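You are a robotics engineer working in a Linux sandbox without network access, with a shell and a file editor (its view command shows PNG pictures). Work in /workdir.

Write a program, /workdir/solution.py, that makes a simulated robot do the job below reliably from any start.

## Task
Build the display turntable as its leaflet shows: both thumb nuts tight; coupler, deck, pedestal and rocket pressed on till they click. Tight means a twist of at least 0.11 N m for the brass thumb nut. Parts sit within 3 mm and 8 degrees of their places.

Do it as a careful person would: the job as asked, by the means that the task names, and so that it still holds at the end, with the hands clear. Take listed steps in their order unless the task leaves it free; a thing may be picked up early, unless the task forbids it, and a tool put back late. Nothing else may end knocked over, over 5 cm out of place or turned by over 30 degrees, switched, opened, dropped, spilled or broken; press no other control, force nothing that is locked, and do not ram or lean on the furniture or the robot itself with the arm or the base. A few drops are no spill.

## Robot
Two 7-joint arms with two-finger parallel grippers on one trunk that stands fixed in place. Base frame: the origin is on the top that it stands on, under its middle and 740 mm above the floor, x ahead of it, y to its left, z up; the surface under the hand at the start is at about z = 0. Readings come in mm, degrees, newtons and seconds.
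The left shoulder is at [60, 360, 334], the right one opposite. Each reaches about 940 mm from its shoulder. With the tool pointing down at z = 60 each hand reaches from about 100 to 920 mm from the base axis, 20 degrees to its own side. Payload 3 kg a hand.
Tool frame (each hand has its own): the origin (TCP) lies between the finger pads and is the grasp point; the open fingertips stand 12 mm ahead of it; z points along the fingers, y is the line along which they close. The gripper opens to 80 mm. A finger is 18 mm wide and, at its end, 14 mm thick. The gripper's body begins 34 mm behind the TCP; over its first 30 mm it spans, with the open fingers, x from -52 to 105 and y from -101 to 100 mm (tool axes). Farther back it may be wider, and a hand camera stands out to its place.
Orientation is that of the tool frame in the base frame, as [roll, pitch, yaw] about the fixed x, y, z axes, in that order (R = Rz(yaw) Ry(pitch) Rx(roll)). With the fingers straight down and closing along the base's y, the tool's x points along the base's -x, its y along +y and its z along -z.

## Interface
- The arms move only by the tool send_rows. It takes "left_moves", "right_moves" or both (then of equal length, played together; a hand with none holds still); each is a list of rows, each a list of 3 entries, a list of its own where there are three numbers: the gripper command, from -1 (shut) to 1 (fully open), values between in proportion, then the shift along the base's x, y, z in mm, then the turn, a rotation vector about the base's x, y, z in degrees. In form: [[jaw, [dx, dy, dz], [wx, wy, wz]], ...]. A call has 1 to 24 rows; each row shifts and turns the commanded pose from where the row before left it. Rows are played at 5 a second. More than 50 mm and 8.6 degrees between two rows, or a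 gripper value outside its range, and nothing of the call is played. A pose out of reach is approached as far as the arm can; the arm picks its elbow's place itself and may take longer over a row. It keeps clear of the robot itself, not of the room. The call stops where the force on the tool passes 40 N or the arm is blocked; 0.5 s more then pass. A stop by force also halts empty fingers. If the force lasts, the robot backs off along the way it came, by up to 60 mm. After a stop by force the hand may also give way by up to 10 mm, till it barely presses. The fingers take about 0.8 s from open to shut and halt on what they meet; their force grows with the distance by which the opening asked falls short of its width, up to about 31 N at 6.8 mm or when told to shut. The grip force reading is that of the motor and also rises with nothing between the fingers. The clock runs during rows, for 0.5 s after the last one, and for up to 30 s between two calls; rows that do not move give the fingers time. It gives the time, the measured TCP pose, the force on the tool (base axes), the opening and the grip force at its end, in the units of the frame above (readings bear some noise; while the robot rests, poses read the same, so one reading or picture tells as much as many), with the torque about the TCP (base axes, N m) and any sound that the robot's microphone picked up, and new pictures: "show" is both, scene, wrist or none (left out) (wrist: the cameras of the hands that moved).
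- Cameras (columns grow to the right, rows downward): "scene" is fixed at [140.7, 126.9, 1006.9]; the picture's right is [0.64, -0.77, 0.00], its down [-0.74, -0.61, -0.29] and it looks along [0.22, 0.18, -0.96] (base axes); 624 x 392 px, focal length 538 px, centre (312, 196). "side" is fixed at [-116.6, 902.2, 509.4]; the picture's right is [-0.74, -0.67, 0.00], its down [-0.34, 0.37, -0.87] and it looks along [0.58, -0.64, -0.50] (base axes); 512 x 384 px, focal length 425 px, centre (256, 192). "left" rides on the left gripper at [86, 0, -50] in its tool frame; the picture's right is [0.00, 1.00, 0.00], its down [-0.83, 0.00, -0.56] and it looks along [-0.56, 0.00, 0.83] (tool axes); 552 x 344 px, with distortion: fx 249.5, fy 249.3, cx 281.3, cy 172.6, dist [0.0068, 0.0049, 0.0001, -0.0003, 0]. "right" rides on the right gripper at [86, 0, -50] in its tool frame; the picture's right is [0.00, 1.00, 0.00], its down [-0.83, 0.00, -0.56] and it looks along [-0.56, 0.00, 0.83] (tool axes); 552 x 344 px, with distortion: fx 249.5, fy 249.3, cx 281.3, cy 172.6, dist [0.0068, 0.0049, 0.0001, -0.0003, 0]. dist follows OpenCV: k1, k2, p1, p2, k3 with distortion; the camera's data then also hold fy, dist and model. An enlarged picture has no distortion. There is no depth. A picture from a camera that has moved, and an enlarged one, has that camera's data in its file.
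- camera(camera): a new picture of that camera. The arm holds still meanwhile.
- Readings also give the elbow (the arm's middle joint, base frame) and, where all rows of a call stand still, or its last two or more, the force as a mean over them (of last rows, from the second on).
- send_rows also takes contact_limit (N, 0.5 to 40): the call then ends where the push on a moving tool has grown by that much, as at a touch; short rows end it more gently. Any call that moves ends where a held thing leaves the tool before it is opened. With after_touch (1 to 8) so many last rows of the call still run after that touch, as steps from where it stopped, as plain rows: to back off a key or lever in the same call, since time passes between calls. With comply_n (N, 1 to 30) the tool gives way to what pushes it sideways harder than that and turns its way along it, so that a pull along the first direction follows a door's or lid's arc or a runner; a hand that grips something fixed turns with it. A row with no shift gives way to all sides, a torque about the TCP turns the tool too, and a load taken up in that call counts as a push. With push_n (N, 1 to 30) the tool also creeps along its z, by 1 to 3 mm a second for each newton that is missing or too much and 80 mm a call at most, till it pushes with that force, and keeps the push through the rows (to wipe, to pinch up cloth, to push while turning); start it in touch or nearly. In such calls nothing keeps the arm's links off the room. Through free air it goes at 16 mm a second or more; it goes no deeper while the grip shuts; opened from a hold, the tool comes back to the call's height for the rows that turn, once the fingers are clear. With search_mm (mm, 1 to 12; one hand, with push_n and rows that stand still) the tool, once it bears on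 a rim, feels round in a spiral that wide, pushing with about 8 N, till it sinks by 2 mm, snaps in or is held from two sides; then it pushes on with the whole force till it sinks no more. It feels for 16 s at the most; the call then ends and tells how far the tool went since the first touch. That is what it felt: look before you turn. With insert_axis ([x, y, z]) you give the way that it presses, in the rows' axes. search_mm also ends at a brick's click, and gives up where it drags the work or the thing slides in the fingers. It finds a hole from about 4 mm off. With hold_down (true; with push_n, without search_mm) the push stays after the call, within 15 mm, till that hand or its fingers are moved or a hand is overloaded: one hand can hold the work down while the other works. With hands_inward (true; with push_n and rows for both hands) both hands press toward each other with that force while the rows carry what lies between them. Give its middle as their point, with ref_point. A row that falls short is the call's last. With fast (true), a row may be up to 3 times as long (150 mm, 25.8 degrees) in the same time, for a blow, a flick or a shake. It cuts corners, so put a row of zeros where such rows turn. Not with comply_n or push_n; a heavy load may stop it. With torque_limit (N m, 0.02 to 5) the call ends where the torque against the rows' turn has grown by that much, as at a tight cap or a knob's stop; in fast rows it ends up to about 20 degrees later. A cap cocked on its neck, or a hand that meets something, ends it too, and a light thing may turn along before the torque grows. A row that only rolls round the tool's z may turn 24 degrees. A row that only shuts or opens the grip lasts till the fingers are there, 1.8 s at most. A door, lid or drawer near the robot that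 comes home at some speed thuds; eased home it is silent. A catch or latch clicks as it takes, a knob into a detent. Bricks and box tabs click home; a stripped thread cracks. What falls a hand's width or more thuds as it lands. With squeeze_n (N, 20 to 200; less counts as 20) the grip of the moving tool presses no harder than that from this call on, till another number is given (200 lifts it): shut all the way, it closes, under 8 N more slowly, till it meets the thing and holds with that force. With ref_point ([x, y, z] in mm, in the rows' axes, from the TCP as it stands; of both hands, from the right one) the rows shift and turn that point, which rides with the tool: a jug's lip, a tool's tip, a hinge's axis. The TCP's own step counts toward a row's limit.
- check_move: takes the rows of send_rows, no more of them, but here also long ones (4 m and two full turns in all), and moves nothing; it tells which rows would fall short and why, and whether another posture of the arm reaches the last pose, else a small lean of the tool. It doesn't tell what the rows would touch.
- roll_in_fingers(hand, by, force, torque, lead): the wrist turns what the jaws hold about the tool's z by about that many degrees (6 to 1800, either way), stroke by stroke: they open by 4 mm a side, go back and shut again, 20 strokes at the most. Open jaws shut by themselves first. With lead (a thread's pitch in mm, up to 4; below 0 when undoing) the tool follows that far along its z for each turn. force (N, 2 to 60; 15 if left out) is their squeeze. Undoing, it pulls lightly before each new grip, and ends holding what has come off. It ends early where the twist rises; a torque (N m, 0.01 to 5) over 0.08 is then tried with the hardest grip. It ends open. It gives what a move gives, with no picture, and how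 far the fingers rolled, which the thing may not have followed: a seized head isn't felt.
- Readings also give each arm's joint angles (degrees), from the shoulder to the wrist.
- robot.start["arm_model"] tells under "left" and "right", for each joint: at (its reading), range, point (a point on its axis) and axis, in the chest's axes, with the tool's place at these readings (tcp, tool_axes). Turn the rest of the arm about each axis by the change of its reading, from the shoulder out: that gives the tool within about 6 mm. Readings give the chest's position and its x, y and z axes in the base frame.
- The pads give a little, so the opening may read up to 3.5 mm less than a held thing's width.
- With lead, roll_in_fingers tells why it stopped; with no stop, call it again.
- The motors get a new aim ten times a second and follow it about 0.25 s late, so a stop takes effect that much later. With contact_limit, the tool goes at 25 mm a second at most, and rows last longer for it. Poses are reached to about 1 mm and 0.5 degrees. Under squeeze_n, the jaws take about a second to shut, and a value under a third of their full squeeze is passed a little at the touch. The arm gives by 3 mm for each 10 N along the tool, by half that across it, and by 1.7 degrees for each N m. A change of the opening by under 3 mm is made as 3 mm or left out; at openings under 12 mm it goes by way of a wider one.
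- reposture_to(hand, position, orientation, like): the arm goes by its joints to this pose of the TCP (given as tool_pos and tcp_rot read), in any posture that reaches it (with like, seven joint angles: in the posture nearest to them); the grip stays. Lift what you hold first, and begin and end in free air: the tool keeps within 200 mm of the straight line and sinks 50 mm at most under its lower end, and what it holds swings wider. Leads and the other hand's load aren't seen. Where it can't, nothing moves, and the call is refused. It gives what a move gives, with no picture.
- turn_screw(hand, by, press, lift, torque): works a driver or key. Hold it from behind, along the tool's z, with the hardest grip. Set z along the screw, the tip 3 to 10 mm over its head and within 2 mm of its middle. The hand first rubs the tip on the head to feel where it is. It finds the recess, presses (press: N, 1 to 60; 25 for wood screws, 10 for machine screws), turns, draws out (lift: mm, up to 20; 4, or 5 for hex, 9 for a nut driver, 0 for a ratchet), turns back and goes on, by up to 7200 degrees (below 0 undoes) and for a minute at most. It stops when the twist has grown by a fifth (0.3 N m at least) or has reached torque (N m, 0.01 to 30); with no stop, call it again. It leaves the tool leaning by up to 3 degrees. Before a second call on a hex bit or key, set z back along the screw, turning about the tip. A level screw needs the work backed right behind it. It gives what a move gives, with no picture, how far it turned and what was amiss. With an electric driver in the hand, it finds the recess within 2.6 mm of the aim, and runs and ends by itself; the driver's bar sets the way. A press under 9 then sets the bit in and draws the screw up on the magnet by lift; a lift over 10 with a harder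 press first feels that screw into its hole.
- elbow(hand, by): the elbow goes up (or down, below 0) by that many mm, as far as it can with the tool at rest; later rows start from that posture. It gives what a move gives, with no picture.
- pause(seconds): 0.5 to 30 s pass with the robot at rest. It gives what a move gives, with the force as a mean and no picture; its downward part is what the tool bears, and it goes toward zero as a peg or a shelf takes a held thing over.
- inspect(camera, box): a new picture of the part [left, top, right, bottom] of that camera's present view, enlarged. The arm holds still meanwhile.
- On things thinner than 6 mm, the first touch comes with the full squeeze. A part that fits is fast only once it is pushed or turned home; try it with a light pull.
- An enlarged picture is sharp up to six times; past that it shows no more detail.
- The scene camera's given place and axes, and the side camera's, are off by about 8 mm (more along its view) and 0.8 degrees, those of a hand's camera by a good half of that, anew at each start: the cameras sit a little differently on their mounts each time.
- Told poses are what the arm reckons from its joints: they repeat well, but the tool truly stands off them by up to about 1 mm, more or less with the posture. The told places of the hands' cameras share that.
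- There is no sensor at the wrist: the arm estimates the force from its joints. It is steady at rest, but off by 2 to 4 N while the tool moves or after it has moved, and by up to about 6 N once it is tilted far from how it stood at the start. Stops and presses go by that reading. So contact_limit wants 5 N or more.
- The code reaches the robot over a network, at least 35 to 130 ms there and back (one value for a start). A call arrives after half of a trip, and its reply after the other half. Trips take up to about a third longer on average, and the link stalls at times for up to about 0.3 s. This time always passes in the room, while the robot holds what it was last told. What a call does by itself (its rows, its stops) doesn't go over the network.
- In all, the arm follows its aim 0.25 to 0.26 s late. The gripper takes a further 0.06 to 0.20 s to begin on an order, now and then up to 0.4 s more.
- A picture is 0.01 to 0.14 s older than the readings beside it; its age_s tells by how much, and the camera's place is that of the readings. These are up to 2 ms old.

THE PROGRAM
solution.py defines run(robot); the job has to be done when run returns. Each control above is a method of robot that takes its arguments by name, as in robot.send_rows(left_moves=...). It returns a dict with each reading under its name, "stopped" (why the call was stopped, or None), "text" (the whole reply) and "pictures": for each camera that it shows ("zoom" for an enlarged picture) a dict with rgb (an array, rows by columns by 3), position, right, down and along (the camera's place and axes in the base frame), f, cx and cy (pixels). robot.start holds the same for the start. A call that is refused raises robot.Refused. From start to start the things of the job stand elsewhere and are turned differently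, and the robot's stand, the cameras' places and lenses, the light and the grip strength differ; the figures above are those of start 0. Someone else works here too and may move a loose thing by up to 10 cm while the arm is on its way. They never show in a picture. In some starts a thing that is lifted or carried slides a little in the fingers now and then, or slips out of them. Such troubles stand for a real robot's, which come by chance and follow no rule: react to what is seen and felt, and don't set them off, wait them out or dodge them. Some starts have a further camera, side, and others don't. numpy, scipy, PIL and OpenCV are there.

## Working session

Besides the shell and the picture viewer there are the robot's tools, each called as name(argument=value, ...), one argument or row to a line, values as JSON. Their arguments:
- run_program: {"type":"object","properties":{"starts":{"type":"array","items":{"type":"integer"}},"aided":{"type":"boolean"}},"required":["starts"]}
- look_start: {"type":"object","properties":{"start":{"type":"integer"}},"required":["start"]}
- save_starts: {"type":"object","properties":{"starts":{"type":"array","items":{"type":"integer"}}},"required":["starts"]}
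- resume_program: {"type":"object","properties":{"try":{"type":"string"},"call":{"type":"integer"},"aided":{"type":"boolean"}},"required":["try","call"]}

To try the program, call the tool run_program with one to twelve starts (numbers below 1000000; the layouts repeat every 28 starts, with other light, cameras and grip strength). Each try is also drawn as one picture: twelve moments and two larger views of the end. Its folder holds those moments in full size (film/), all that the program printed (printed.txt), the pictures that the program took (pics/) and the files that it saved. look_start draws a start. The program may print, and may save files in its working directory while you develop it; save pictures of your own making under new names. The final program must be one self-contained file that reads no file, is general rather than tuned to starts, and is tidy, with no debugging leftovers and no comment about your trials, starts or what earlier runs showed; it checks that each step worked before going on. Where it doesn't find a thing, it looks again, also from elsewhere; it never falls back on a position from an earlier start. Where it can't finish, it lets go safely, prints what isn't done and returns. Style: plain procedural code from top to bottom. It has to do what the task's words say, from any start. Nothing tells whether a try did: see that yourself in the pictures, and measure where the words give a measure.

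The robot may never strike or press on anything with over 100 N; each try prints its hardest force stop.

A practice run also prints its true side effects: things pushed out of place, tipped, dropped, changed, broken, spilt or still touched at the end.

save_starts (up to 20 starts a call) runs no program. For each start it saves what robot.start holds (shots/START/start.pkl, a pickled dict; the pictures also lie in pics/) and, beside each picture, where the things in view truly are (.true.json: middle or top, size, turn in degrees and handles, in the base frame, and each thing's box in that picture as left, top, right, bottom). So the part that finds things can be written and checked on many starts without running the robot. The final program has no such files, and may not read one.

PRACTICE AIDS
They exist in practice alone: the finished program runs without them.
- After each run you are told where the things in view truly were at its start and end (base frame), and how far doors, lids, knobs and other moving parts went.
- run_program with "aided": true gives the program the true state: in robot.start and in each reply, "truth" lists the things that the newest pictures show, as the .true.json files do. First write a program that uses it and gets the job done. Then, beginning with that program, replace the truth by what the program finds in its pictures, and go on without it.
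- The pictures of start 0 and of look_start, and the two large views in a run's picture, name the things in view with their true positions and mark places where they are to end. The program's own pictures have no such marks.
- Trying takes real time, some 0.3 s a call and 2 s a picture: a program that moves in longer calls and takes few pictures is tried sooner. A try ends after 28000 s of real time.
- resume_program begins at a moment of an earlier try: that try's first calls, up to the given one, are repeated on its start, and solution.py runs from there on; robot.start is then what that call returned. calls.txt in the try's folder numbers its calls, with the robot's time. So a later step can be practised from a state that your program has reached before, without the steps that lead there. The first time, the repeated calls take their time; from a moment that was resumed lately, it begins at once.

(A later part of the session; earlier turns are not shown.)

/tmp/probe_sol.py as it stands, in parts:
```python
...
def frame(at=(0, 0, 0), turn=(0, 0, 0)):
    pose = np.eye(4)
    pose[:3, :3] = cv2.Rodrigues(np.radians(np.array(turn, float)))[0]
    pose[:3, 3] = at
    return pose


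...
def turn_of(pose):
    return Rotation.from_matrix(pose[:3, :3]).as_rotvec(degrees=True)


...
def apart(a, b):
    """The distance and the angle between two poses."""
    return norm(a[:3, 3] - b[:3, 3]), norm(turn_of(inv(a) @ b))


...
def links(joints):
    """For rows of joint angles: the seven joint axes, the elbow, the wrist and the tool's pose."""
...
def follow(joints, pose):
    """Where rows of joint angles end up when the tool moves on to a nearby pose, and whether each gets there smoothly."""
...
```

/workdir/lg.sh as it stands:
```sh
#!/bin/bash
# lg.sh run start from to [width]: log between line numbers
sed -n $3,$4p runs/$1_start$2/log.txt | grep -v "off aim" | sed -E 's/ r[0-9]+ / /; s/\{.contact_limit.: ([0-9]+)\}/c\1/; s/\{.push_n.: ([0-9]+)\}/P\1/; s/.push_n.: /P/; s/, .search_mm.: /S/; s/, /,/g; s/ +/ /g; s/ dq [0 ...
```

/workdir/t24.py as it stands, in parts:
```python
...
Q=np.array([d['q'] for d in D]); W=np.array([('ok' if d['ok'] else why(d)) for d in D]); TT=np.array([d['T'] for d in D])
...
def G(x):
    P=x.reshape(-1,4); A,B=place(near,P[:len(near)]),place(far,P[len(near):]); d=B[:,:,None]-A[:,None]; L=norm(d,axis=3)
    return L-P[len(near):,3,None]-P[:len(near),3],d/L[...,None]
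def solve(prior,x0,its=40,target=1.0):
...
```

```bash
cd /workdir; export OMP_NUM_THREADS=1 OPENBLAS_NUM_THREADS=1; cat > t25.py <<'E'
from t24 import *
x0=np.array([s[1:] for s in near+far],float).ravel(); x=solve(np.full(len(x0),1/6**2),x0); g,_=G(x); k=g.reshape(n,-1).argmin(1); i,j=np.unravel_index(k,g.shape[1:])
bar=(isO|isB)&(i==1)&(j==12); bd=(isO|isB)&~bar; ok=W=='ok'
P0=dict(b0=106,b1=108,b2=103,b3=102,z3=126,b4=85,b5=85,bx=0,by=0,sh=75,shy=65,shz=0,up=77,l1=77,w5=36,w6=68,l7a=48,l7z=-30,l7b=36,l7c=36,hy=75,hz1=-55,hr1=25,hy2=70,hz2=-88,hr2=30,cx=91,cz=-57,cr=17,bxx=-40,bz=-68,br=18,bar1=30,bar3=36,fr=17)
K=list(P0); v0=np.array([P0[k] for k in K],float)
def model(v):
    p=SimpleNamespace(**dict(zip(K,v)))
    N=[(p.bx,p.by,0,p.b0),(p.bx,p.by,40,p.b1),(p.bx,p.by,85,p.b2),(p.bx,p.by,p.z3,p.b3),(-80,0,44,103),(0,0,174,p.b4),(0,0,214,p.b5),(-70,35,0,p.l1),(p.shz,-p.shy,0,p.sh),(0,0,0,p.sh),(p.shz,p.shy,0,p.sh),(70,0,0,p.up),(130,0,0,p.up),(190,0,0,p.up)]
    Fa=[(-160,-80,0,p.bar1),(-110,-80,0,p.bar1),(-60,-80,0,p.bar3),(0,-75,0,p.w5),(0,-30,0,p.w5),(0,15,0,p.w6),(p.l7z,0,0,p.l7a),(15,0,0,p.l7b),(65,0,0,p.l7c)]
    for y in (-1,-1/3,1/3,1): Fa+=[(0,y*p.hy,p.hz1,p.hr1),(0,y*p.hy2,p.hz2,p.hr2)]
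    Fa+=[(p.cx,0,p.cz,p.cr),(p.bxx,0,p.bz,p.br),(0,15,-8,p.fr),(0,-15,-8,p.fr)]
    return np.array(N+Fa,float).ravel()
def res(v):
    gm=G(model(v))[0].min((1,2)); return np.r_[gm[bd]-1,np.minimum(gm[ok],0),(v-v0)/8]
r=least_squares(res,v0,loss='soft_l1',f_scale=1.5,max_nfev=25); print({k:round(a) for k,a,b in zip(K,r.x,v0) if abs(a-b)>.7})
g=G(model(r.x))[0]; gm=g.min((1,2)); print(np.percentile(gm[bd],[0,1,5,25,50,75,95,99,100]).round(1),np.percentile(gm[ok],[0,1,3,5]).round(1))
c=collections.defaultdict(list)
for k in np.flatnonzero(bd): c[tuple(map(int,np.unravel_index(g[k].argmin(),g[k].shape)))].append(gm[k])
print([(p,len(v),round(float(np.mean(v)),1),round(float(np.std(v)),1)) for p,v in sorted(c.items(),key=lambda e:-len(e[1]))[:20]])
print('bar',np.percentile(g[bar][:,1,[8,10]].min(1),[5,50,95,100]).round())
for k in np.flatnonzero(bd&(gm>6)): print(W[k][:12],Q[k].round(),gm[k].round(),np.unravel_index(g[k].argmin(),g[k].shape)[0:2])
E
time python t25.py
```

```text
{'b3': 104, 'z3': 119, 'b4': 84, 'bx': 5, 'by': -6, 'sh': 74, 'shy': 68, 'shz': -5, 'l1': 72, 'w6': 60, 'l7a': 53, 'l7z': -19, 'hy': 73, 'hz1': -53, 'hr1': 23, 'hy2': 58, 'hz2': -97, 'hr2': 33, 'cx': 93, 'cz': -59, 'cr': 12}
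[-11.6  -5.   -1.5   0.1   1.1   1.8   4.3   9.8  13.2] [-6.6  0.9  3.   6.1]
[((17, 3), 134, 1.0, 1.0), ((15, 3), 85, 1.6, 1.5), ((9, 3), 82, 0.7, 1.6), ((6, 10), 31, 1.5, 2.2), ((6, 8), 28, 1.0, 4.0), ((16, 3), 14, 0.6, 4.5), ((10, 3), 6, 0.6, 1.2), ((2, 10), 5, 3.3, 7.7), ((2, 8), 3, 0.6, 1.6), ((9, 2), 3, 1.0, 0.6), ((19, 3), 2, 0.9, 1.6), ((10, 7), 2, 1.0, 0.1), ((20, 2), 1, -0.6, 0.0), ((19, 2), 1, 2.4, 0.0), ((19, 1), 1, 1.0, 0.0)]
bar [22. 34. 41. 44.]
O:the arm wo [-125.  -51.   93.  164. -138.  -24. -125.] 6.0 (np.int64(15), np.int64(3))
O:the arm wo [ -84.   -4.   21.  174. -119.  -22.   25.] 13.0 (np.int64(6), np.int64(8))
O:the arm wo [ -50.   -4.  -12.  174. -118.  -19.   34.] 10.0 (np.int64(2), np.int64(10))
O:the arm wo [ -49.   -4.   -9.  174. -121.  -17.   47.] 13.0 (np.int64(2), np.int64(10))
O:the arm wo [-89.  66.  71. 162. 134. -14. -57.] 6.0 (np.int64(16), np.int64(3))
O:the arm wo [ 131.   30.  -77.  164. -122.  -15.   31.] 10.0 (np.int64(9), np.int64(3))
O:the arm wo [-109.   17.   82.  164.  154.   -4.  -30.] 6.0 (np.int64(6), np.int64(8))
B:arm near t [ -29.  -17.   89.  166. -132.  -16. -172.] 11.0 (np.int64(6), np.int64(8))
O:the arm wo [135.  36. -47. 168. 130.  -5.  -8.] 7.0 (np.int64(16), np.int64(3))
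O:the arm wo [136.  36. -47. 169. 130.  -5.  -8.] 6.0 (np.int64(6), np.int64(10))
real	0m37.393s
user	0m36.886s
sys	0m0.361s
```

```bash
cd /workdir; export OMP_NUM_THREADS=1 OPENBLAS_NUM_THREADS=1; grep -h -c TROUBLE runs/041_*/log.txt | tr '\n' ' '; grep -h "^refused" runs/041_*/log.txt | cut -c1-170 | sed -E 's/ +/ /g' | head -24; cat > /tmp/a.py <<'E'
import sys; sys.path.insert(0,'/workdir')
from t23 import *
E=[]
for d in D:
    if not d['ok']: continue
    J=d['q0'][None]; T0=links(J)[3][0]; T=links(d['q'][None])[3][0]; n=int(max(apart(T0,T)[0]/25,apart(T0,T)[1]/20))+1
    for s in np.arange(1,n+1)/n:
        J,ok=follow(J,frame(T0[:3,3]*(1-s)+s*T[:3,3],turn_of(T@inv(T0))*s)@frame(-T0[:3,3])@T0)
    E.append((d['tag'],abs(J[0]-d['q']).max(),abs(d['q0']-d['q']).max(),ok[0],d['q0'],d['q'],J[0]))
for t in ('in','back','home','stroke'): print(t,np.percentile([e[1] for e in E if e[0]==t and e[3]],[50,75,90,97]).round(1),np.percentile([e[2] for e in E if e[0]==t],[50,90]).round(),np.mean([e[3] for e in E if e[0]==t]).round(2))
for e in [e for e in E if e[0]=='stroke'][::45]: print(e[4].round(),e[5].round(),e[6].round(),e[3])
E
python /tmp/a.py
```

```text
0 0 0 1 0 0 1 0 refused [ 85. -18. -54. 154. -132. 30. -30.] [ 35. -63. -0. 148. -116. 88. -81.] 4 reposture_to was refused: it found no way there; nothing moved
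in [0.2 0.3 0.6 8.2] [ 8. 17.] 0.92
back [0.1 0.3 2.2 5. ] [ 3. 18.] 0.85
home [ 1.2  3.2  7.5 11.9] [37. 47.] 0.96
stroke [1.5 2.8 4.2 6.2] [78. 84.] 0.94
[  32.   13.  -45.  160. -139.  -14.  -69.] [  38.   14.  -54.  162. -130.  -15.  -49.] [  39.   14.  -54.  162. -130.  -15.  -49.] True
[  86.   19.  -63.  162. -118.  -20.   72.] [  60.   14.  -30.  155. -151.  -15.  -10.] [  59.   14.  -29.  155. -152.  -15.   -8.] True
[  88.   12.  -28.  157. -155.  -14.   18.] [ 115.   16.  -62.  164. -120.  -16.   98.] [ 115.   16.  -63.  164. -120.  -17.   97.] True
[ -13.   18.  -65.  164. -117.  -18.   63.] [ -39.   13.  -32.  157. -149.  -14.  -21.] [ -41.   13.  -30.  156. -152.  -14.  -18.] True
[  2.  13.  71. 166. 127. -16.  -5.] [ -6.  18.  80. 168. 116. -19. -53.] [-10.  22.  84. 170. 108. -23. -45.] True
[   5.   14.  -60.  164. -124.  -15.   62.] [ -21.   11.  -26.  158. -156.  -12.  -19.] [ -23.   11.  -24.  158. -158.  -12.  -16.] True
[  77.   13.  -25.  155. -158.  -14.  -64.] [ 103.   17.  -60.  162. -122.  -17.   14.] [ 104.   17.  -60.  162. -122.  -17.   14.] True
[   9.   11.  -54.  165. -132.  -12.  -92.] [ -16.   10.  -19.  160. -165.  -11. -170.] [ -17.   10.  -17.  160. -166.  -11. -168.] False
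[  74.   12.  -26.  156. -156.  -14.  -44.] [ 101.   17.  -61.  163. -121.  -17.   34.] [ 101.   17.  -61.  163. -121.  -17.   35.] True
[  17.   11.  -56.  166. -131.  -12.   94.] [   8.   10.  -45.  164. -141.  -11.   66.] [   7.   10.  -44.  164. -142.  -11.   67.] True
[ 29.  13.  44. 160. 139. -14. -50.] [   6.   20.   72.  166.  109.  -21. -137.] [   3.   23.   75.  167.  105.  -23. -133.] True
[-118.   21.   66.  163.  115.  -21. -142.] [-93.  14.  35. 156. 147. -15. -58.] [-91.  14.  33. 156. 149. -15. -60.] True
[-41.  19.  65. 163. 118. -19.  28.] [-12.  13.  29. 156. 153. -14. 108.] [-12.  13.  30. 156. 152. -14. 109.] True
[  15.   13.  -32.  156. -150.  -14.  -30.] [  44.   19.  -67.  164. -114.  -20.   49.] [  43.   19.  -66.  164. -115.  -19.   50.] True
[ 102.   15.  -52.  160. -132.  -16.   98.] [ 112.   18.  -64.  163. -118.  -19.  112.] [ 107.   17.  -60.  162. -123.  -17.  117.] True
[  86.   13.  -31.  156. -151.  -14.  -87.] [ 108.   17.  -59.  162. -123.  -17.  -29.] [ 107.   16.  -58.  161. -125.  -17.  -27.] True
[  34.   14.  -60.  165. -124.  -14.  -24.] [   8.   11.  -24.  158. -159.  -13. -101.] [   8.   11.  -24.  158. -159.  -13. -101.] True
[ 16.  13.  58. 165. 127. -13. -93.] [ 31.  11.  39. 161. 145. -12. -44.] [ 33.  11.  36. 161. 147. -12. -47.] True
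[  -2.   21.  -67.  162. -114.  -21.   86.] [ -26.   14.  -37.  156. -146.  -15.    1.] [ -28.   14.  -34.  155. -149.  -15.    5.] True
[  22.   12.   50.  162.  136.  -13. -135.] [   5.   17.   70.  167.  114.  -17. -191.] [   4.   18.   71.  168.  112.  -18. -189.] True
[  -9.   12.   38.  160.  146.  -13. -116.] [ -38.   19.   73.  168.  109.  -20. -196.] [ -37.   19.   72.  167.  111.  -19. -198.] True
[  75.   14.  -53.  162. -132.  -14.   42.] [  61.   12.  -35.  159. -148.  -13.    2.] [  61.   12.  -35.  159. -149.  -13.    3.] True
[  89.    9.  -51.  166. -136.  -11.    2.] [  70.    9.  -24.  162. -160.  -11.  -53.] [  70.    9.  -24.  162. -160.  -11.  -53.] True
[ 12.  18.  61. 162. 120. -18.  18.] [ 38.  14.  28. 155. 155. -14.  98.] [ 39.  13.  27. 155. 156. -14.  96.] True
[ -23.   16.  -62.  164. -121.  -16.    5.] [ -50.   12.  -28.  157. -154.  -13.  -76.] [ -51.   12.  -26.  157. -155.  -13.  -74.] True
[-40.  11.  32. 160. 152. -12.  48.] [-68.  14.  68. 168. 117. -15. -30.] [-68.  14.  68. 168. 117. -15. -31.] True
[ -6.  12.  46. 161. 140. -13. -61.] [ -31.   19.   75.  169.  109.  -19. -146.] [ -33.   21.   77.  169.  105.  -21. -143.] True
[  -1.   19.   87.  166.  124.  -22. -162.] [ 20.   8.  59. 160. 156. -17. -79.] [ 24.   7.  54. 160. 159. -17. -83.] True
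[ 100.   10.  -52.  166. -135.  -11.    1.] [  87.    9.  -32.  163. -153.  -11.  -37.] [  87.    9.  -33.  163. -152.  -11.  -37.] True
[-88.  17.  66. 165. 118. -17. -12.] [-60.  12.  30. 158. 153. -13.  67.] [-60.  12.  31. 158. 153. -13.  68.] True
[  45.   10.  -26.  160. -158.  -11. -101.] [  65.   12.  -55.  165. -129.  -13.  -40.] [  66.   13.  -56.  165. -129.  -13.  -41.] True
[ -22.   17.   63.  163.  120.  -18. -169.] [  3.  12.  33. 158. 149. -13. -83.] [  7.  12.  27. 157. 154. -13. -89.] True
[ 138.  -22. -100.  172.  100.  -22.  -64.] [ 160.  -12. -124.  165.  130.  -13.   26.] [ 163.  -12. -128.  164.  134.  -13.   21.] True
[  34.   14.  -60.  164. -124.  -15. -119.] [   4.   11.  -20.  157. -161.  -12. -194.] [   6.   11.  -23.  158. -158.  -12. -198.] True
[ 24.  12.  60. 166. 124. -13.  43.] [ 52.  10.  22. 159. 159. -12. 120.] [ 52.  10.  23. 159. 158. -12. 121.] False
[   1.   14.   40.  157.  143.  -15. -119.] [ -12.   17.   55.  160.  127.  -17. -160.] [ -13.   17.   57.  160.  126.  -18. -159.] True
[-45.  13.  27. 156. 154. -14.  82.] [-73.  17.  63. 163. 120. -17.   1.] [-73.  17.  63. 163. 120. -17.   2.] True
[   9.   15.  -47.  158. -135.  -16.   30.] [  15.   16.  -54.  160. -128.  -17.   51.] [  16.   17.  -55.  160. -127.  -17.   50.] True
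[ 18.  13.  24. 155. 157. -14. 118.] [-10.  17.  60. 162. 123. -17.  38.] [-10.  17.  60. 162. 123. -17.  38.] True
[-38.  11.  40. 162. 143. -12.  33.] [-68.  18.  75. 169. 108. -18. -49.] [-68.  18.  75. 169. 109. -18. -49.] True
```

```bash
cd /workdir; grep -l "slipped out" runs/03[3-9]*/log.txt runs/040*/log.txt; ./lg.sh 040 120 92 104 200; echo; ./lg.sh 040 122 585 599 200; echo; ./lg.sh 040 122 765 779 200; echo; n=$(grep -n "slipped out" runs/039_start84/log.txt | head -1 | cut -d: -f1); ./lg.sh 039 84 $((n-10)) $n 200; grep -h "^hold" runs/040_*/log.txt | python3 -c "
import sys,re
for l in sys.stdin:
    v=[float(x) for x in re.findall(r'-?\d+\.\d*',l)]
    if max(map(abs,v[:3]))>2.2 or max(map(abs,v[3:6]))>4: print(re.sub(' +',' ',l.strip()),end=' | ')
"
```

```text
runs/039_start69/log.txt
runs/039_start84/log.txt
runs/040_start120/log.txt
runs/040_start122/log.txt
 #76 t110.9 send1 [467.5,303.9,19.6] [D,0.1,-134.9] F[-0.7,-0.2,2.1] w11.5 
 #77 t112.1 send3 [467.0,304.2,35.1] [D,0.1,-135.0] F[-0.5,0.2,-0.2] w11.5 
 #78 t113.2 send3 [466.8,304.0,89.4] [D,0.1,-135.0] F[-0.6,-0.5,-0.4] w11.5 
 #79 t114.8 send5 [466.7,304.6,175.3] [D,0.1,-134.9] F[-1.1,0.5,-1.3] w11.5 
mount [283.67 142.49 44.79 -73. 164.53 0. ] [-10. -47. 66. 167. 56. 53. 53.] 35
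 #80 t117.5 repo0 [403.6,196.2,225.7] [D,0.5,-135.6] F[-1.7,0.2,1.2] w0.0 dq 43 dp [119.93 53.71 50.7 ] heard: thud; stopped the held thing left the tool
TROUBLE the spacer has slipped out of the fingers
===== spacer False 117.5
 #81 t119.0 send1 [404.6,198.1,224.6] [D,0.5,-135.5] F[-1.4,-0.5,-0.7] w8.0 

 #451 t808.3 send3 [352.5,377.3,89.0] [D,15.2,-25.6] F[0.9,-0.9,1.1] w80.0 
close 0.82 post [351.42 377.16 20.51] lean 0 yaw 63 sure 0.54 T[351.0,378.0,21.0] y-117.0 t0 d0.9
 #455 t812.1 send1 [352.4,377.5,88.8] [D,15.1,-25.6] F[0.5,-0.3,0.5] w29.4 
 #456 t813.1 send2 [352.7,376.6,58.9] [D,15.2,-26.5] F[0.4,-2.1,1.0] w29.4 
 #457 t815.5 send9c9 [352.6,376.3,19.5] [D,15.2,-26.5] F[-0.7,-2.1,0.9] w29.4 
 #458 t816.6 send1 [352.6,376.4,19.3] [D,15.2,-26.4] F[-0.7,-1.9,0.9] w20.1 
 #459 t817.8 send3 [352.2,376.5,34.9] [D,15.2,-26.4] F[0.0,-1.7,0.0] w20.1 
 #460 t819.1 send3 [352.1,377.1,89.4] [D,15.1,-26.4] F[1.0,-1.8,-0.1] w0.0  stopped in row 3 the held thing left the tool
TROUBLE the post has slipped out of the fingers
===== post False 819.1
 #461 t820.6 send1 [352.2,377.2,89.3] [D,15.1,-26.4] F[1.0,-1.8,-0.1] w8.1 

 #600 t1046.9 send1 [385.0,331.9,15.2] [D,-4.9,-167.7] F[-0.8,-1.0,1.0] w19.5 
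 #601 t1048.2 send3 [384.3,332.0,31.0] [D,-4.9,-167.7] F[-1.1,-1.8,0.3] w19.5 
 #602 t1049.4 send3 [384.3,332.1,85.1] [D,-4.9,-167.7] F[0.0,-0.9,-0.3] w19.5 
 #603 t1051.0 send5 [385.5,333.4,176.0] [D,-4.9,-167.7] F[-0.4,-1.7,0.0] w19.5 
hold post [-0.11 0.15 2.92 0.13 -1.14 -0.3 ] 0.85
set down [385.51 331.9 17.4 -0. -173.86 -0. ] [4. -19. 1. 164. 1. 41. 4.] False
 #606 t1054.5 repo0 [385.1,331.7,175.0] [D,-6.1,-179.8] F[2.3,-0.9,-0.4] w19.5 
 #607 t1055.8 send3 [385.3,331.6,87.6] [D,-6.0,-179.7] F[1.2,-1.4,0.5] w19.8 
TROUBLE the post has slipped out of the fingers
===== post False 1056.9
 #609 t1058.0 send1 [385.2,331.6,87.8] [D,-6.1,-179.7] F[1.2,-1.5,0.6] w8.1 

 #659 t1215.5 send1 [480.0,-103.3,18.6] [D,-34.9,144.4] F[-1.4,1.4,1.1] w23.8 
 #660 t1216.7 send3 [479.7,-103.3,34.6] [D,-34.9,144.4] F[-1.9,1.4,0.7] w23.8 
 #661 t1217.9 send3 [479.5,-103.2,89.1] [D,-34.9,144.5] F[-1.2,1.4,-0.2] w23.8 
 #662 t1219.5 send5 [480.0,-103.1,176.2] [D,-34.9,144.4] F[-1.5,1.5,1.4] w23.8 
mount [337.1 256.55 149.3 -125.38 57.73 72.39] [32. 8. -1. 137. -15. 94. -190.] 11
 #663 t1223.7 repo0 [442.4,81.1,186.5] [D,13.1,42.1] F[-0.1,0.4,0.3] w0.0 dq 72 dp [105.3 -175.45 -7.8 ] heard: thud; stopped the held thing left the tool
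refused [32. 2. 2. 139. 18. 44. -119.] [32. 8. -1. 137. -15. 94. -190.] 4 the rocket has slipped out of the fingers
hold nut [ 0.17 -0.01 2.34 -0.01 0.22 -0. ] 0.72 | hold spacer [-0.1 -0.01 2.45 0.03 -0.22 0.37] 0.99 | hold spacer [-1.21 0.01 2.21 0.08 -0.84 -0.18] 1.0 | hold spacer [-1.01 0.04 2.33 0.03 -0.79 -0.14] 1.0 | hold spacer [-0.99 0.01 2.48 -0.02 -0.85 0.15] 1.0 | hold post [-0.43 0.14 2.23 -0.11 0.86 -0.37] 0.57 | hold post [-0.11 0.15 2.92 0.13 -1.14 -0.3 ] 0.85 | hold nut [-0.94 -0.07 2.23 0.04 0.5 0.26] 0.59 | 
```

```bash
cd /workdir; for s in 112 116 117 118 119 122 123; do echo "== $s"; awk '/^=====/{printf "\n%s ", ($3=="True"? "T" : substr($2,1,3))} /^seen nut/{match($0,/T\[.*/); printf "nut%s ", substr($0,RSTART+1,RLENGTH)} /^track/{match($0,/T\[.*t0/); t=substr($0,RSTART+1,RLENGTH-4); if(t!=p) printf "P%s ", t; p=t} /roll0/{match($0,/rolled: [0-9]+/); printf "r%s%s ", substr($0,RSTART+8,RLENGTH-8), ($0~/twist/?"!":"")}' runs/040_start$s/log.txt | sed -E 's/\.0//g; s/, /,/g; s/ t0 d[0-9.]+//g' | grep -E "^(nut|T)|P" | tr '\n' '|' | cut -c1-1100; echo; done
```

```text
== 112
spa P[332,261,28] y-92 |nut P[333,261,28] y-92 nut[364,246,59] y-131 |nut nut[301,248,59] y134 |T |T r96 r96 r12! P[334,263,28] y-92 nut[365,248,55] y-135 |T r96 r96 r11! P[333,262,28] y-92 nut[301,249,55] y124 |T r8! P[333,262,28] y-93 nut[364,246,55] y-131 |T r2! P[334,262,28] y-93 nut[301,249,55] y125 |cou P[333,262,28] y-93 |

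== 116
spa P[314,257,28] y-96 |nut P[314,256,28] y-96 nut[344,239,59] y-39 |nut nut[281,246,59] y-49 |T r96 r63! P[315,256,28] y-96 nut[344,239,55] y-57 |T r96 r62! P[315,256,28] y-98 nut[282,246,55] y-66 |T r1! P[315,255,28] y-98 nut[344,237,55] y-63 |T r2! nut[282,246,55] y-67 |cou P[316,255,28] y-98 |ped P[315,255,28] y-98 |

== 117
spa P[290,120,28] y-90 |nut nut[322,106,59] y25 |nut P[288,122,28] y-92 nut[256,110,59] y74 |T r96 r96 r22! P[287,124,28] y-92 nut[318,109,55] y10 |T r96 r96 r33! P[286,124,28] y-92 nut[254,112,55] y43 |T r1! nut[317,109,55] y7 |T r2! nut[254,111,55] y43 |pos P[286,123,28] y-92 |cou P[285,124,28] y-92 |dec P[285,125,28] y-92 |ped P[280,121,28] y-93 |

== 118
spa P[300,119,28] y-92 |nut nut[331,104,59] y-4 |nut P[299,119,28] y-91 nut[268,105,59] y147 |T r96 r63! P[299,119,28] y-92 nut[330,104,55] y-20 |T r96 r96 r2! P[300,118,28] y-92 nut[268,105,55] y130 |T r2! nut[331,103,55] y-24 |T r17! nut[268,105,55] y128 |cou P[299,120,28] y-92 |

== 119
spa P[290,120,28] y-90 |nut P[291,120,28] y-90 nut[322,106,59] y-1 |nut P[290,120,28] y-90 nut[259,107,59] y-67 |T r110 r37! P[290,121,28] y-91 nut[321,106,55] y-10 |T r96 r96 r9! P[290,120,28] y-92 nut[258,107,55] y-87 |T r2! nut[320,105,55] y-24 |T r0! nut[258,107,55] y-93 |cou P[288,122,28] y-92 |dec P[287,122,28] y-92 |

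== 122
spa P[340,170,28] y-90 |nut nut[372,156,59] y162 |nut |nut |nut nut[308,156,59] y89 |T r110 r42! P[340,170,28] y-91 nut[371,156,55] y154 |T r96 r96 r63! P[342,150,28] y-126 nut[308,157,55] y29 |T |T |

== 123
spa P[264,164,28] y-178 |nut P[262,165,28] y-180 nut[249,134,59] y-139 |nut |nut P[262,166,28] y-180 nut[248,197,59] y-118 |T r96 r96 r48! P[267,164,28] y172 nut[249,134,55] y-170 |T r96 r96 r11! P[266,164,28] y171 nut[257,197,55] y-145 |T |T |pos P[265,163,28] y171 |cou P[263,164,28] y171 |
```

```bash
cd /workdir; ./lg.sh 040 117 444 464 210; echo; ./lg.sh 040 117 852 862 210; echo; ./lg.sh 040 119 644 658 210; echo;  ./lg.sh 040 120 330 335 210
```

```text
hold nut [-0.03 0.04 0.77 0.07 0.11 0. ] 0.64
track [290.64 119.77 -0.29 0. 0. -90.19] 0.84 T[290.0,120.0,28.0] y-90.0 t0 d0.2
 #380 t649.6 send2 [258.7,105.8,94.6] [D,0.0,59.8] F[-2.1,-0.8,-1.3] w16.7 
 #381 t651.0 send4c9 [258.5,105.6,79.4] [D,-0.1,59.8] F[0.9,-1.8,-0.7] w16.7 
hold nut [-0.05 0.01 0.01 0.03 0.07 0. ] 0.76
track [290.49 119.74 -0.21 0. 0. -90.22] 0.74 T[290.0,120.0,28.0] y-90.0 t0 d0.7
sharpen [0.24 0.4 -0. ] 0.47
 #386 t653.3 send1 [258.8,105.8,75.5] [D,0.0,59.8] F[-1.2,-1.6,-0.7] w16.7 
 #387 t654.7 send9c7 [258.7,105.7,72.9] [D,-0.1,59.8] F[-2.0,-0.2,-0.5] w16.7 stopped in row 4 TOUCH
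gap 4.2 of 4
 #388 t659.2 send4{P8S3} [256.3,109.8,66.2] [D,0.6,59.7] F[-1.2,-0.1,-0.7] w16.7 went: [-2,3,-3];  stopped in row 4 the force on the tool passed its limit at 66 N (the readings are from after the stop)
gap after search -2.5
 #389 t660.7 send1 [256.3,109.7,66.1] [D,0.6,59.7] F[-1.3,0.4,-0.4] w24.8 
 #390 t661.9 send3 [256.1,109.9,81.8] [D,0.5,59.7] F[-2.4,-0.2,0.0] w24.8 
 #391 t663.2 send3 [256.6,109.0,138.3] [D,0.6,59.7] F[-0.8,-0.8,0.6] w24.8 

track [286.26 122.95 -0.33 0. 0. -92.48] 0.8 T[286.0,123.0,28.0] y-92.0 t0 d0.1
sharpen [-0.36 -0.03 -0. ] 0.64
 #678 t1205.5 send1 [285.7,122.7,92.4] [D,0.2,177.3] F[-1.9,-0.3,1.3] w8.6 
 #679 t1206.9 send13c7 [285.4,122.3,90.2] [D,0.1,177.3] F[-1.7,-1.7,-0.5] w8.6  stopped in row 4 TOUCH
gap 8.4 of 8
 #680 t1210.2 send4{P8S3} [284.1,124.1,81.1] [D,0.7,177.3] F[-1.0,-1.9,0.1] w8.6 went: [-1,1,-9]; heard: snap;  stopped in row 4 the force on the tool passed its limit at 58 N (the readings are from after the s
gap after search -0.7
 #681 t1211.1 send1 [284.0,124.0,81.2] [D,0.7,177.3] F[-2.0,-3.2,1.5] w16.7 
 #682 t1212.3 send3 [283.9,124.1,97.0] [D,0.7,177.3] F[-1.4,0.3,-0.9] w16.7 

 #476 t745.7 send4c9 [289.1,119.7,97.0] [D,0.0,177.9] F[1.9,0.6,-0.9] w8.6 
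hold coupler [0.12 0. -0.18 0.28 0.19 -0.02] 0.76
track [289.82 119.99 -0.61 0. 0. -92.16] 0.88 T[290.0,120.0,28.0] y-92.0 t0 d0.4
sharpen [-0.03 0.07 -0. ] 0.64
 #481 t747.9 send1 [290.1,119.6,92.2] [D,0.0,177.9] F[0.8,-0.3,-1.0] w8.6 
 #482 t749.1 send13c7 [289.8,119.9,90.9] [D,0.0,177.9] F[0.5,0.0,-0.5] w8.6 stopped in row 3 TOUCH
gap 9.2 of 8
 #483 t751.9 send4{P8S3} [287.3,121.4,81.1] [D,0.4,177.9] F[2.1,-1.7,-6.0] w8.6 went: [-3,1,-9]; heard: snap;  stopped in row 4 the force on the tool passed its limit at 54 N (the readings are from after the st
gap after search -0.6
 #484 t752.8 send1 [287.2,121.4,81.1] [D,0.4,178.0] F[0.0,-1.4,-0.6] w16.6 
 #485 t754.0 send3 [287.0,122.0,96.8] [D,0.4,178.0] F[0.1,-0.5,-1.2] w16.6 

 #264 t374.5 send3 [377.4,-1.1,85.8] [D,0.1,60.0] F[-0.6,-1.3,0.5] w10.6 
 #267 t377.4 send2 [377.4,-0.6,30.2] [D,0.1,59.9] F[-0.1,0.1,0.3] w10.6 
 #268 t380.2 send10c6 [377.3,-0.7,14.1] [D,0.1,60.0] F[-0.5,0.4,1.3] w10.6  stopped in row 10 the force on the tool passed its limit at 40 N (the readings are from after the stop)
```

```bash
cd /workdir; for f in runs/039_*/log.txt runs/040_*/log.txt; do awk -v s=${f:14:3} '/^=====/{n=substr($2,1,3)} /^gap .* of/{k=n; tot[n]++; if($2>$4-2) printf "%s:%s ", s, n} /went since/{match($0,/\[[-0-9, ]*\]; /); match($0,/touch: [^;]*/); printf "%s%s ", substr($0,RSTART+7,RLENGTH-7), ($0~/passed its limit/?"F!":"")} END{print ""}' $f; done | sed 's/, /,/g' | tr '\n' ' '; echo; cat runs/039_*/log.txt runs/040_*/log.txt | awk '/^=====/{n=substr($2,1,3)} /^gap .* of/{t[n]++} END{for(k in t) print k,t[k]}' | tr '\n' ' '; grep -h "passed its limit" runs/03[3-9]*/log.txt runs/040*/log.txt | sed -E 's/.*(send[0-9]+|repo0|roll0)(\{[^}]*\})?.*limit at ([0-9]+) N.*/\1\2 \3/' | tr '\n' ';'
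```

```text
63/:nut [-0.2,-0.5,-0.9]  69/:nut [0.3,-0.7,-0.2]  84/:cou [-1.0,-0.2,-7.8]       116:cou [0.1,-0.2,0.0] 116:dec [-0.4,-0.1,-10.7]  117:nut [-2.5,3.5,-3.0]F! 117:pos [0.1,0.3,-8.0] 117:pos [-1.0,-0.5,-0.1] 117:cou [-1.9,1.7,-9.0]F! 117:ped [-5.1,-3.2,0.2]  118:nut [-0.9,-0.1,-3.8] 118:cou [-0.5,1.8,0.3] 118:dec [-0.3,0.4,-10.3]  119:nut [-1.8,1.3,-4.0] 119:cou [-3.3,1.9,-9.6]F!    122:nut [0.0,0.4,-0.2]  123:nut [-2.3,2.3,-3.9] 123:pos [-0.5,-0.9,0.0] 123:cou [-2.5,0.5,-0.3]  
roc 7 nut 27 spa 31 mot 16 pos 36 ped 9 cou 9 dec 9 send18{'contact_limit': 7} 40;send4{'push_n': 8, 'search_mm': 3} 66;send4{'push_n': 8, 'search_mm': 3} 58;send4{'push_n': 8, 'search_mm': 3} 54;send10{'contact_limit': 6} 40;repo0 139;repo0 43;repo0 68;repo0 89;repo0 40;repo0 49;repo0 40;repo0 50;
```

View /workdir/runs/041_start137/film.png

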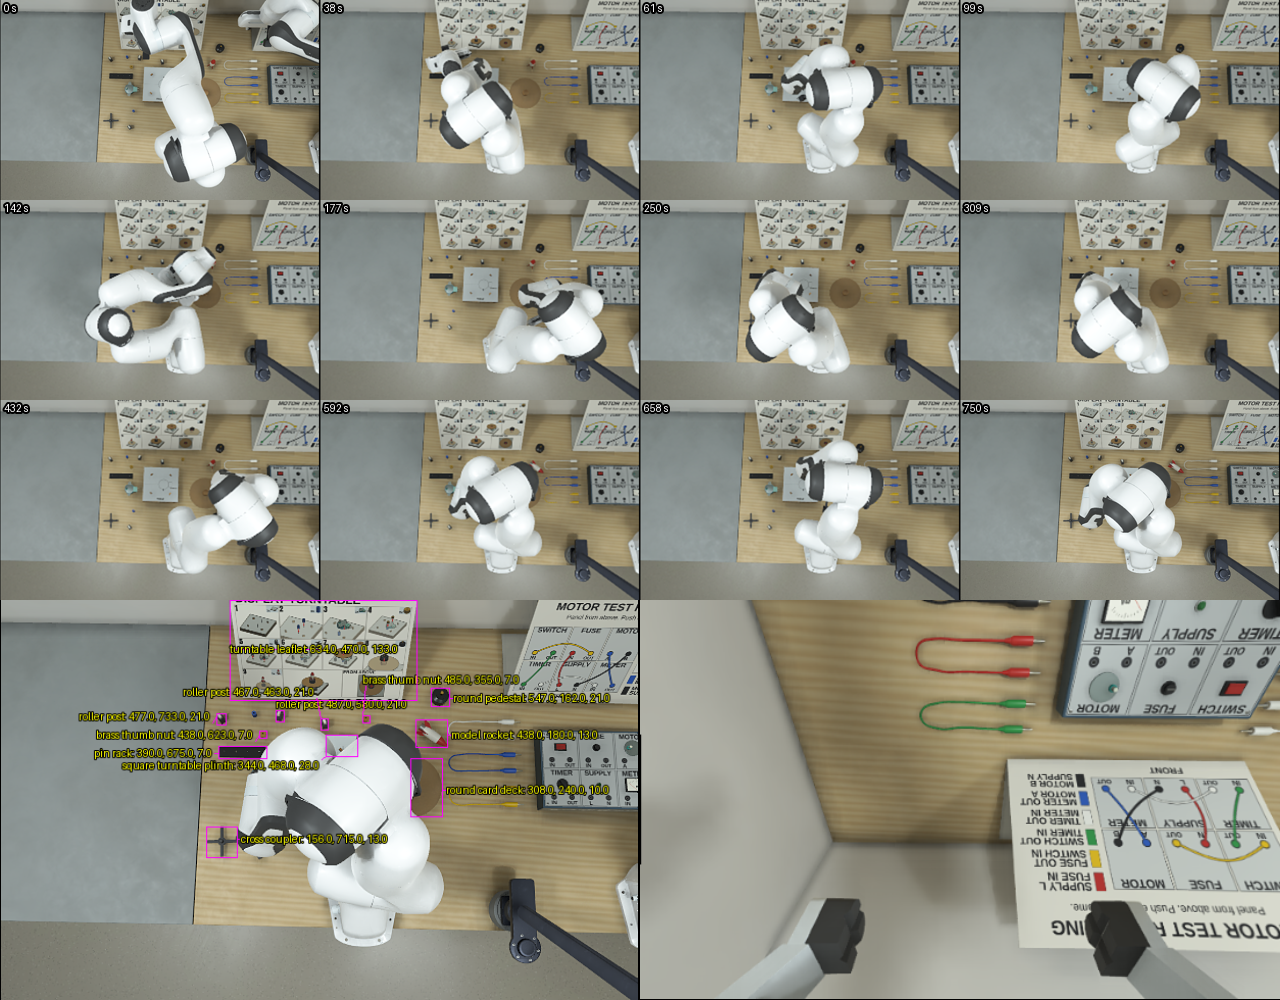

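```bash
cd /workdir; n=$(grep -n "===== nut True" runs/040_start112/log.txt | cut -d: -f1 | tr '\n' ' '); echo $n; set -- $n; ./lg.sh 040 112 $(($3-22)) $(($5+2)) 190 | grep -v "send24"
```

```text
297 303 341 382 406
 #257 t425.6 send18 [364.1,246.0,64.1] [D,0.0,24.3] F[-0.4,1.4,1.4] w24.1 
 #258 t433.0 roll0{'by': 96} [363.4,245.9,63.7] [D,0.0,-71.8] F[0.2,0.8,-0.5] w28.0 fingers rolled: 96.0; strokes: 2
 #259 t436.5 send14 [363.6,246.0,63.8] [D,-0.1,23.7] F[-0.4,0.8,-1.3] w24.1 
 #260 t443.7 roll0{'by': 96} [364.5,248.2,64.5] [D,0.1,-72.4] F[0.3,-0.7,-0.6] w28.0 fingers rolled: 96.0; strokes: 2
 #261 t447.0 send14 [364.2,246.8,64.7] [D,-0.2,24.2] F[-0.9,0.0,-0.4] w23.8 
 #262 t460.2 roll0{'by': 96} [364.2,247.4,64.3] [D,-0.2,-0.7] F[-0.3,-0.5,0.0] w28.0 fingers rolled: 12.0; strokes: 2; stopped: the twist at the wrist rose to the torque asked for
 #263 t461.6 send4 [363.7,246.5,64.2] [D,-0.2,24.4] F[-0.6,-0.2,-1.1] w23.8 
 #264 t463.1 send3 [363.6,246.3,79.9] [D,-0.2,24.2] F[0.7,0.5,-0.4] w23.8 
 #265 t463.8 send3 [363.5,246.3,80.6] [D,-0.2,24.2] F[-0.7,0.5,0.9] w23.8 OOR: row 1 (row 1: the arm would meet the robot's body; short by 17.0 mm and 0.0 degrees)
 #266 t465.2 send1 [363.4,246.2,80.5] [D,-0.2,24.2] F[-0.7,0.6,0.7] w79.8 
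track [333.68 262.5 -0.21 -0. -0. -91.93] 0.86 T[334.0,263.0,28.0] y-92.0 t0 d2.0
seen nut [-0.05 0.36 0.15 0. 0. -0. ] [0.73,0.72,0.25] T[365.0,248.0,55.0] y-135.0 t0 d0.5
===== nut True 466.5
 #270 t467.5 send3 [363.4,246.2,80.5] [D,-0.2,24.2] F[-0.9,0.5,0.7] w79.8 OOR: row 1 (row 1: the arm would meet the robot's body; short by 5.0 mm and 0.0 degrees)
 #271 t468.2 send3 [363.4,246.2,80.5] [D,-0.2,24.2] F[-0.7,0.6,0.9] w79.8 OOR: row 1 (row 1: the arm would meet the robot's body; short by 18.0 mm and 0.0 degrees)
 #272 t469.0 send5 [363.4,246.2,80.5] [D,-0.2,24.2] F[-0.8,0.6,0.8] w79.8 OOR: row 1 (row 1: the arm would meet the robot's body; short by 19.0 mm and 0.0 degrees)
strokes 96 [301.73 249.56 63.69 -105.8 145.62 0. ] [82. 16. -67. 152. -146. -26. -124.]
 #273 t472.0 repo0 [302.0,249.5,108.8] [D,-0.1,-108.0] F[0.7,-0.1,-0.5] w79.8 
track [333.87 262.43 0.03 0. -0. -91.93] 0.91 T[334.0,263.0,28.0] y-92.0 t0 d0.6
sharpen [-0.2 -0.2 -0. ] 0.57
 #277 t474.7 send1 [301.9,249.6,108.6] [D,-0.1,-107.8] F[0.7,-0.6,-0.3] w23.8 
 #278 t475.4 send1 [301.9,249.3,103.9] [D,-0.1,-107.8] F[1.5,0.8,2.3] w23.8 
 #279 t477.8 send9c9 [301.4,249.2,64.0] [D,0.0,-107.8] F[-1.9,-1.7,2.1] w23.8 
 #288 t543.3 send18 [302.0,249.0,63.9] [D,0.1,-107.7] F[-1.1,1.5,-0.8] w24.1 
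 #289 t557.7 roll0{'by': 96} [301.1,249.2,66.0] [D,-0.1,-144.2] F[0.2,0.5,0.6] w28.0 fingers rolled: 96.0; strokes: 2
 #290 t559.4 send6 [301.8,249.3,63.6] [D,-0.2,-107.7] F[-1.3,-1.3,0.2] w24.1 
 #291 t574.1 roll0{'by': 96} [302.3,249.5,63.6] [D,-0.1,-143.9] F[-2.1,0.1,-0.3] w28.0 fingers rolled: 96.0; strokes: 2
 #292 t575.9 send6 [301.1,249.8,63.5] [D,-0.1,-107.7] F[-0.5,0.1,2.1] w23.8 
 #293 t588.8 roll0{'by': 96} [301.4,249.5,63.5] [D,-0.1,-130.5] F[-0.4,0.2,0.7] w28.0 fingers rolled: 11.0; strokes: 2; stopped: the twist at the wrist rose to the torque asked for
 #294 t590.1 send4 [301.4,248.7,64.0] [D,-0.1,-108.3] F[-1.1,1.5,-1.5] w23.8 
 #295 t591.2 send3 [302.1,249.6,79.5] [D,-0.1,-108.2] F[-1.3,-0.6,0.6] w23.8 
 #296 t592.2 send2 [302.2,249.3,109.0] [D,-0.1,-108.2] F[0.7,0.3,-0.2] w23.8 
 #297 t593.6 send1 [302.3,249.2,108.8] [D,-0.1,-108.2] F[0.6,0.4,0.0] w80.1 
track [333.55 261.74 0.13 0. -0. -92.47] 0.92 T[333.0,262.0,28.0] y-92.0 t0 d0.7
seen nut [0.01 -0.12 -0.21 -0. -0. 0. ] [0.76,0.74,0.27] T[301.0,249.0,55.0] y124.0 t0 d0.4
===== nut True 594.8
 #301 t595.8 send1 [302.3,249.2,108.8] [D,-0.1,-108.2] F[0.8,0.4,-0.1] w80.1 
strokes 96 [364.42 246.4 64.03 179.01 18.82 -0. ] [77. -44. -67. 165. -55. 51. -109.]
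 #302 t599.4 repo0 [364.2,246.2,175.0] [D,-0.1,12.0] F[-0.4,1.9,-0.9] w80.1 
 #303 t600.3 send2 [364.4,247.1,133.9] [D,-0.1,12.0] F[-0.8,-0.6,2.1] w80.1 
track [333.36 262.01 -0.05 0. -0. -92.51] 0.91 T[333.0,262.0,28.0] y-92.0 t0 d0.6
sharpen [0.17 0.17 0. ] 0.5
 #307 t603.0 send1 [364.4,247.0,134.1] [D,-0.1,12.0] F[-1.0,-0.2,1.9] w24.1 
 #308 t603.9 send2 [364.6,246.4,103.9] [D,-0.1,12.0] F[-0.3,1.6,2.4] w24.1 
 #309 t606.4 send8c9 [364.8,246.6,64.4] [D,-0.1,12.0] F[-1.7,-1.1,0.8] w24.1 
 #310 t619.0 roll0{'by': 96} [364.7,246.2,63.1] [D,-0.2,4.5] F[-0.6,-0.2,-0.1] w28.0 fingers rolled: 8.0; strokes: 2; stopped: the twist at the wrist rose to the torque asked for
 #311 t619.9 send2 [364.2,247.1,63.6] [D,-0.2,11.9] F[0.7,1.2,-0.6] w23.8 
 #312 t621.1 send3 [364.5,246.9,79.8] [D,-0.2,11.8] F[-1.2,-0.6,-2.1] w23.8 
 #313 t622.3 send3 [363.9,246.7,134.2] [D,0.0,11.8] F[-0.3,0.1,-1.2] w23.8 
 #314 t623.6 send1 [364.0,246.7,134.0] [D,0.1,11.8] F[-0.4,0.0,-1.1] w80.1 
track [333.46 261.89 -0.1 0. -0. -92.77] 0.9 T[333.0,262.0,28.0] y-93.0 t0 d0.6
seen nut [-0.07 0.27 0.21 0. 0. -0. ] [0.71,0.71,0.72] T[364.0,246.0,55.0] y-131.0 t0 d0.7
===== nut True 624.9
 #318 t626.2 send3 [363.7,246.5,174.9] [D,0.0,11.8] F[-0.6,0.7,-0.8] w80.1 
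```

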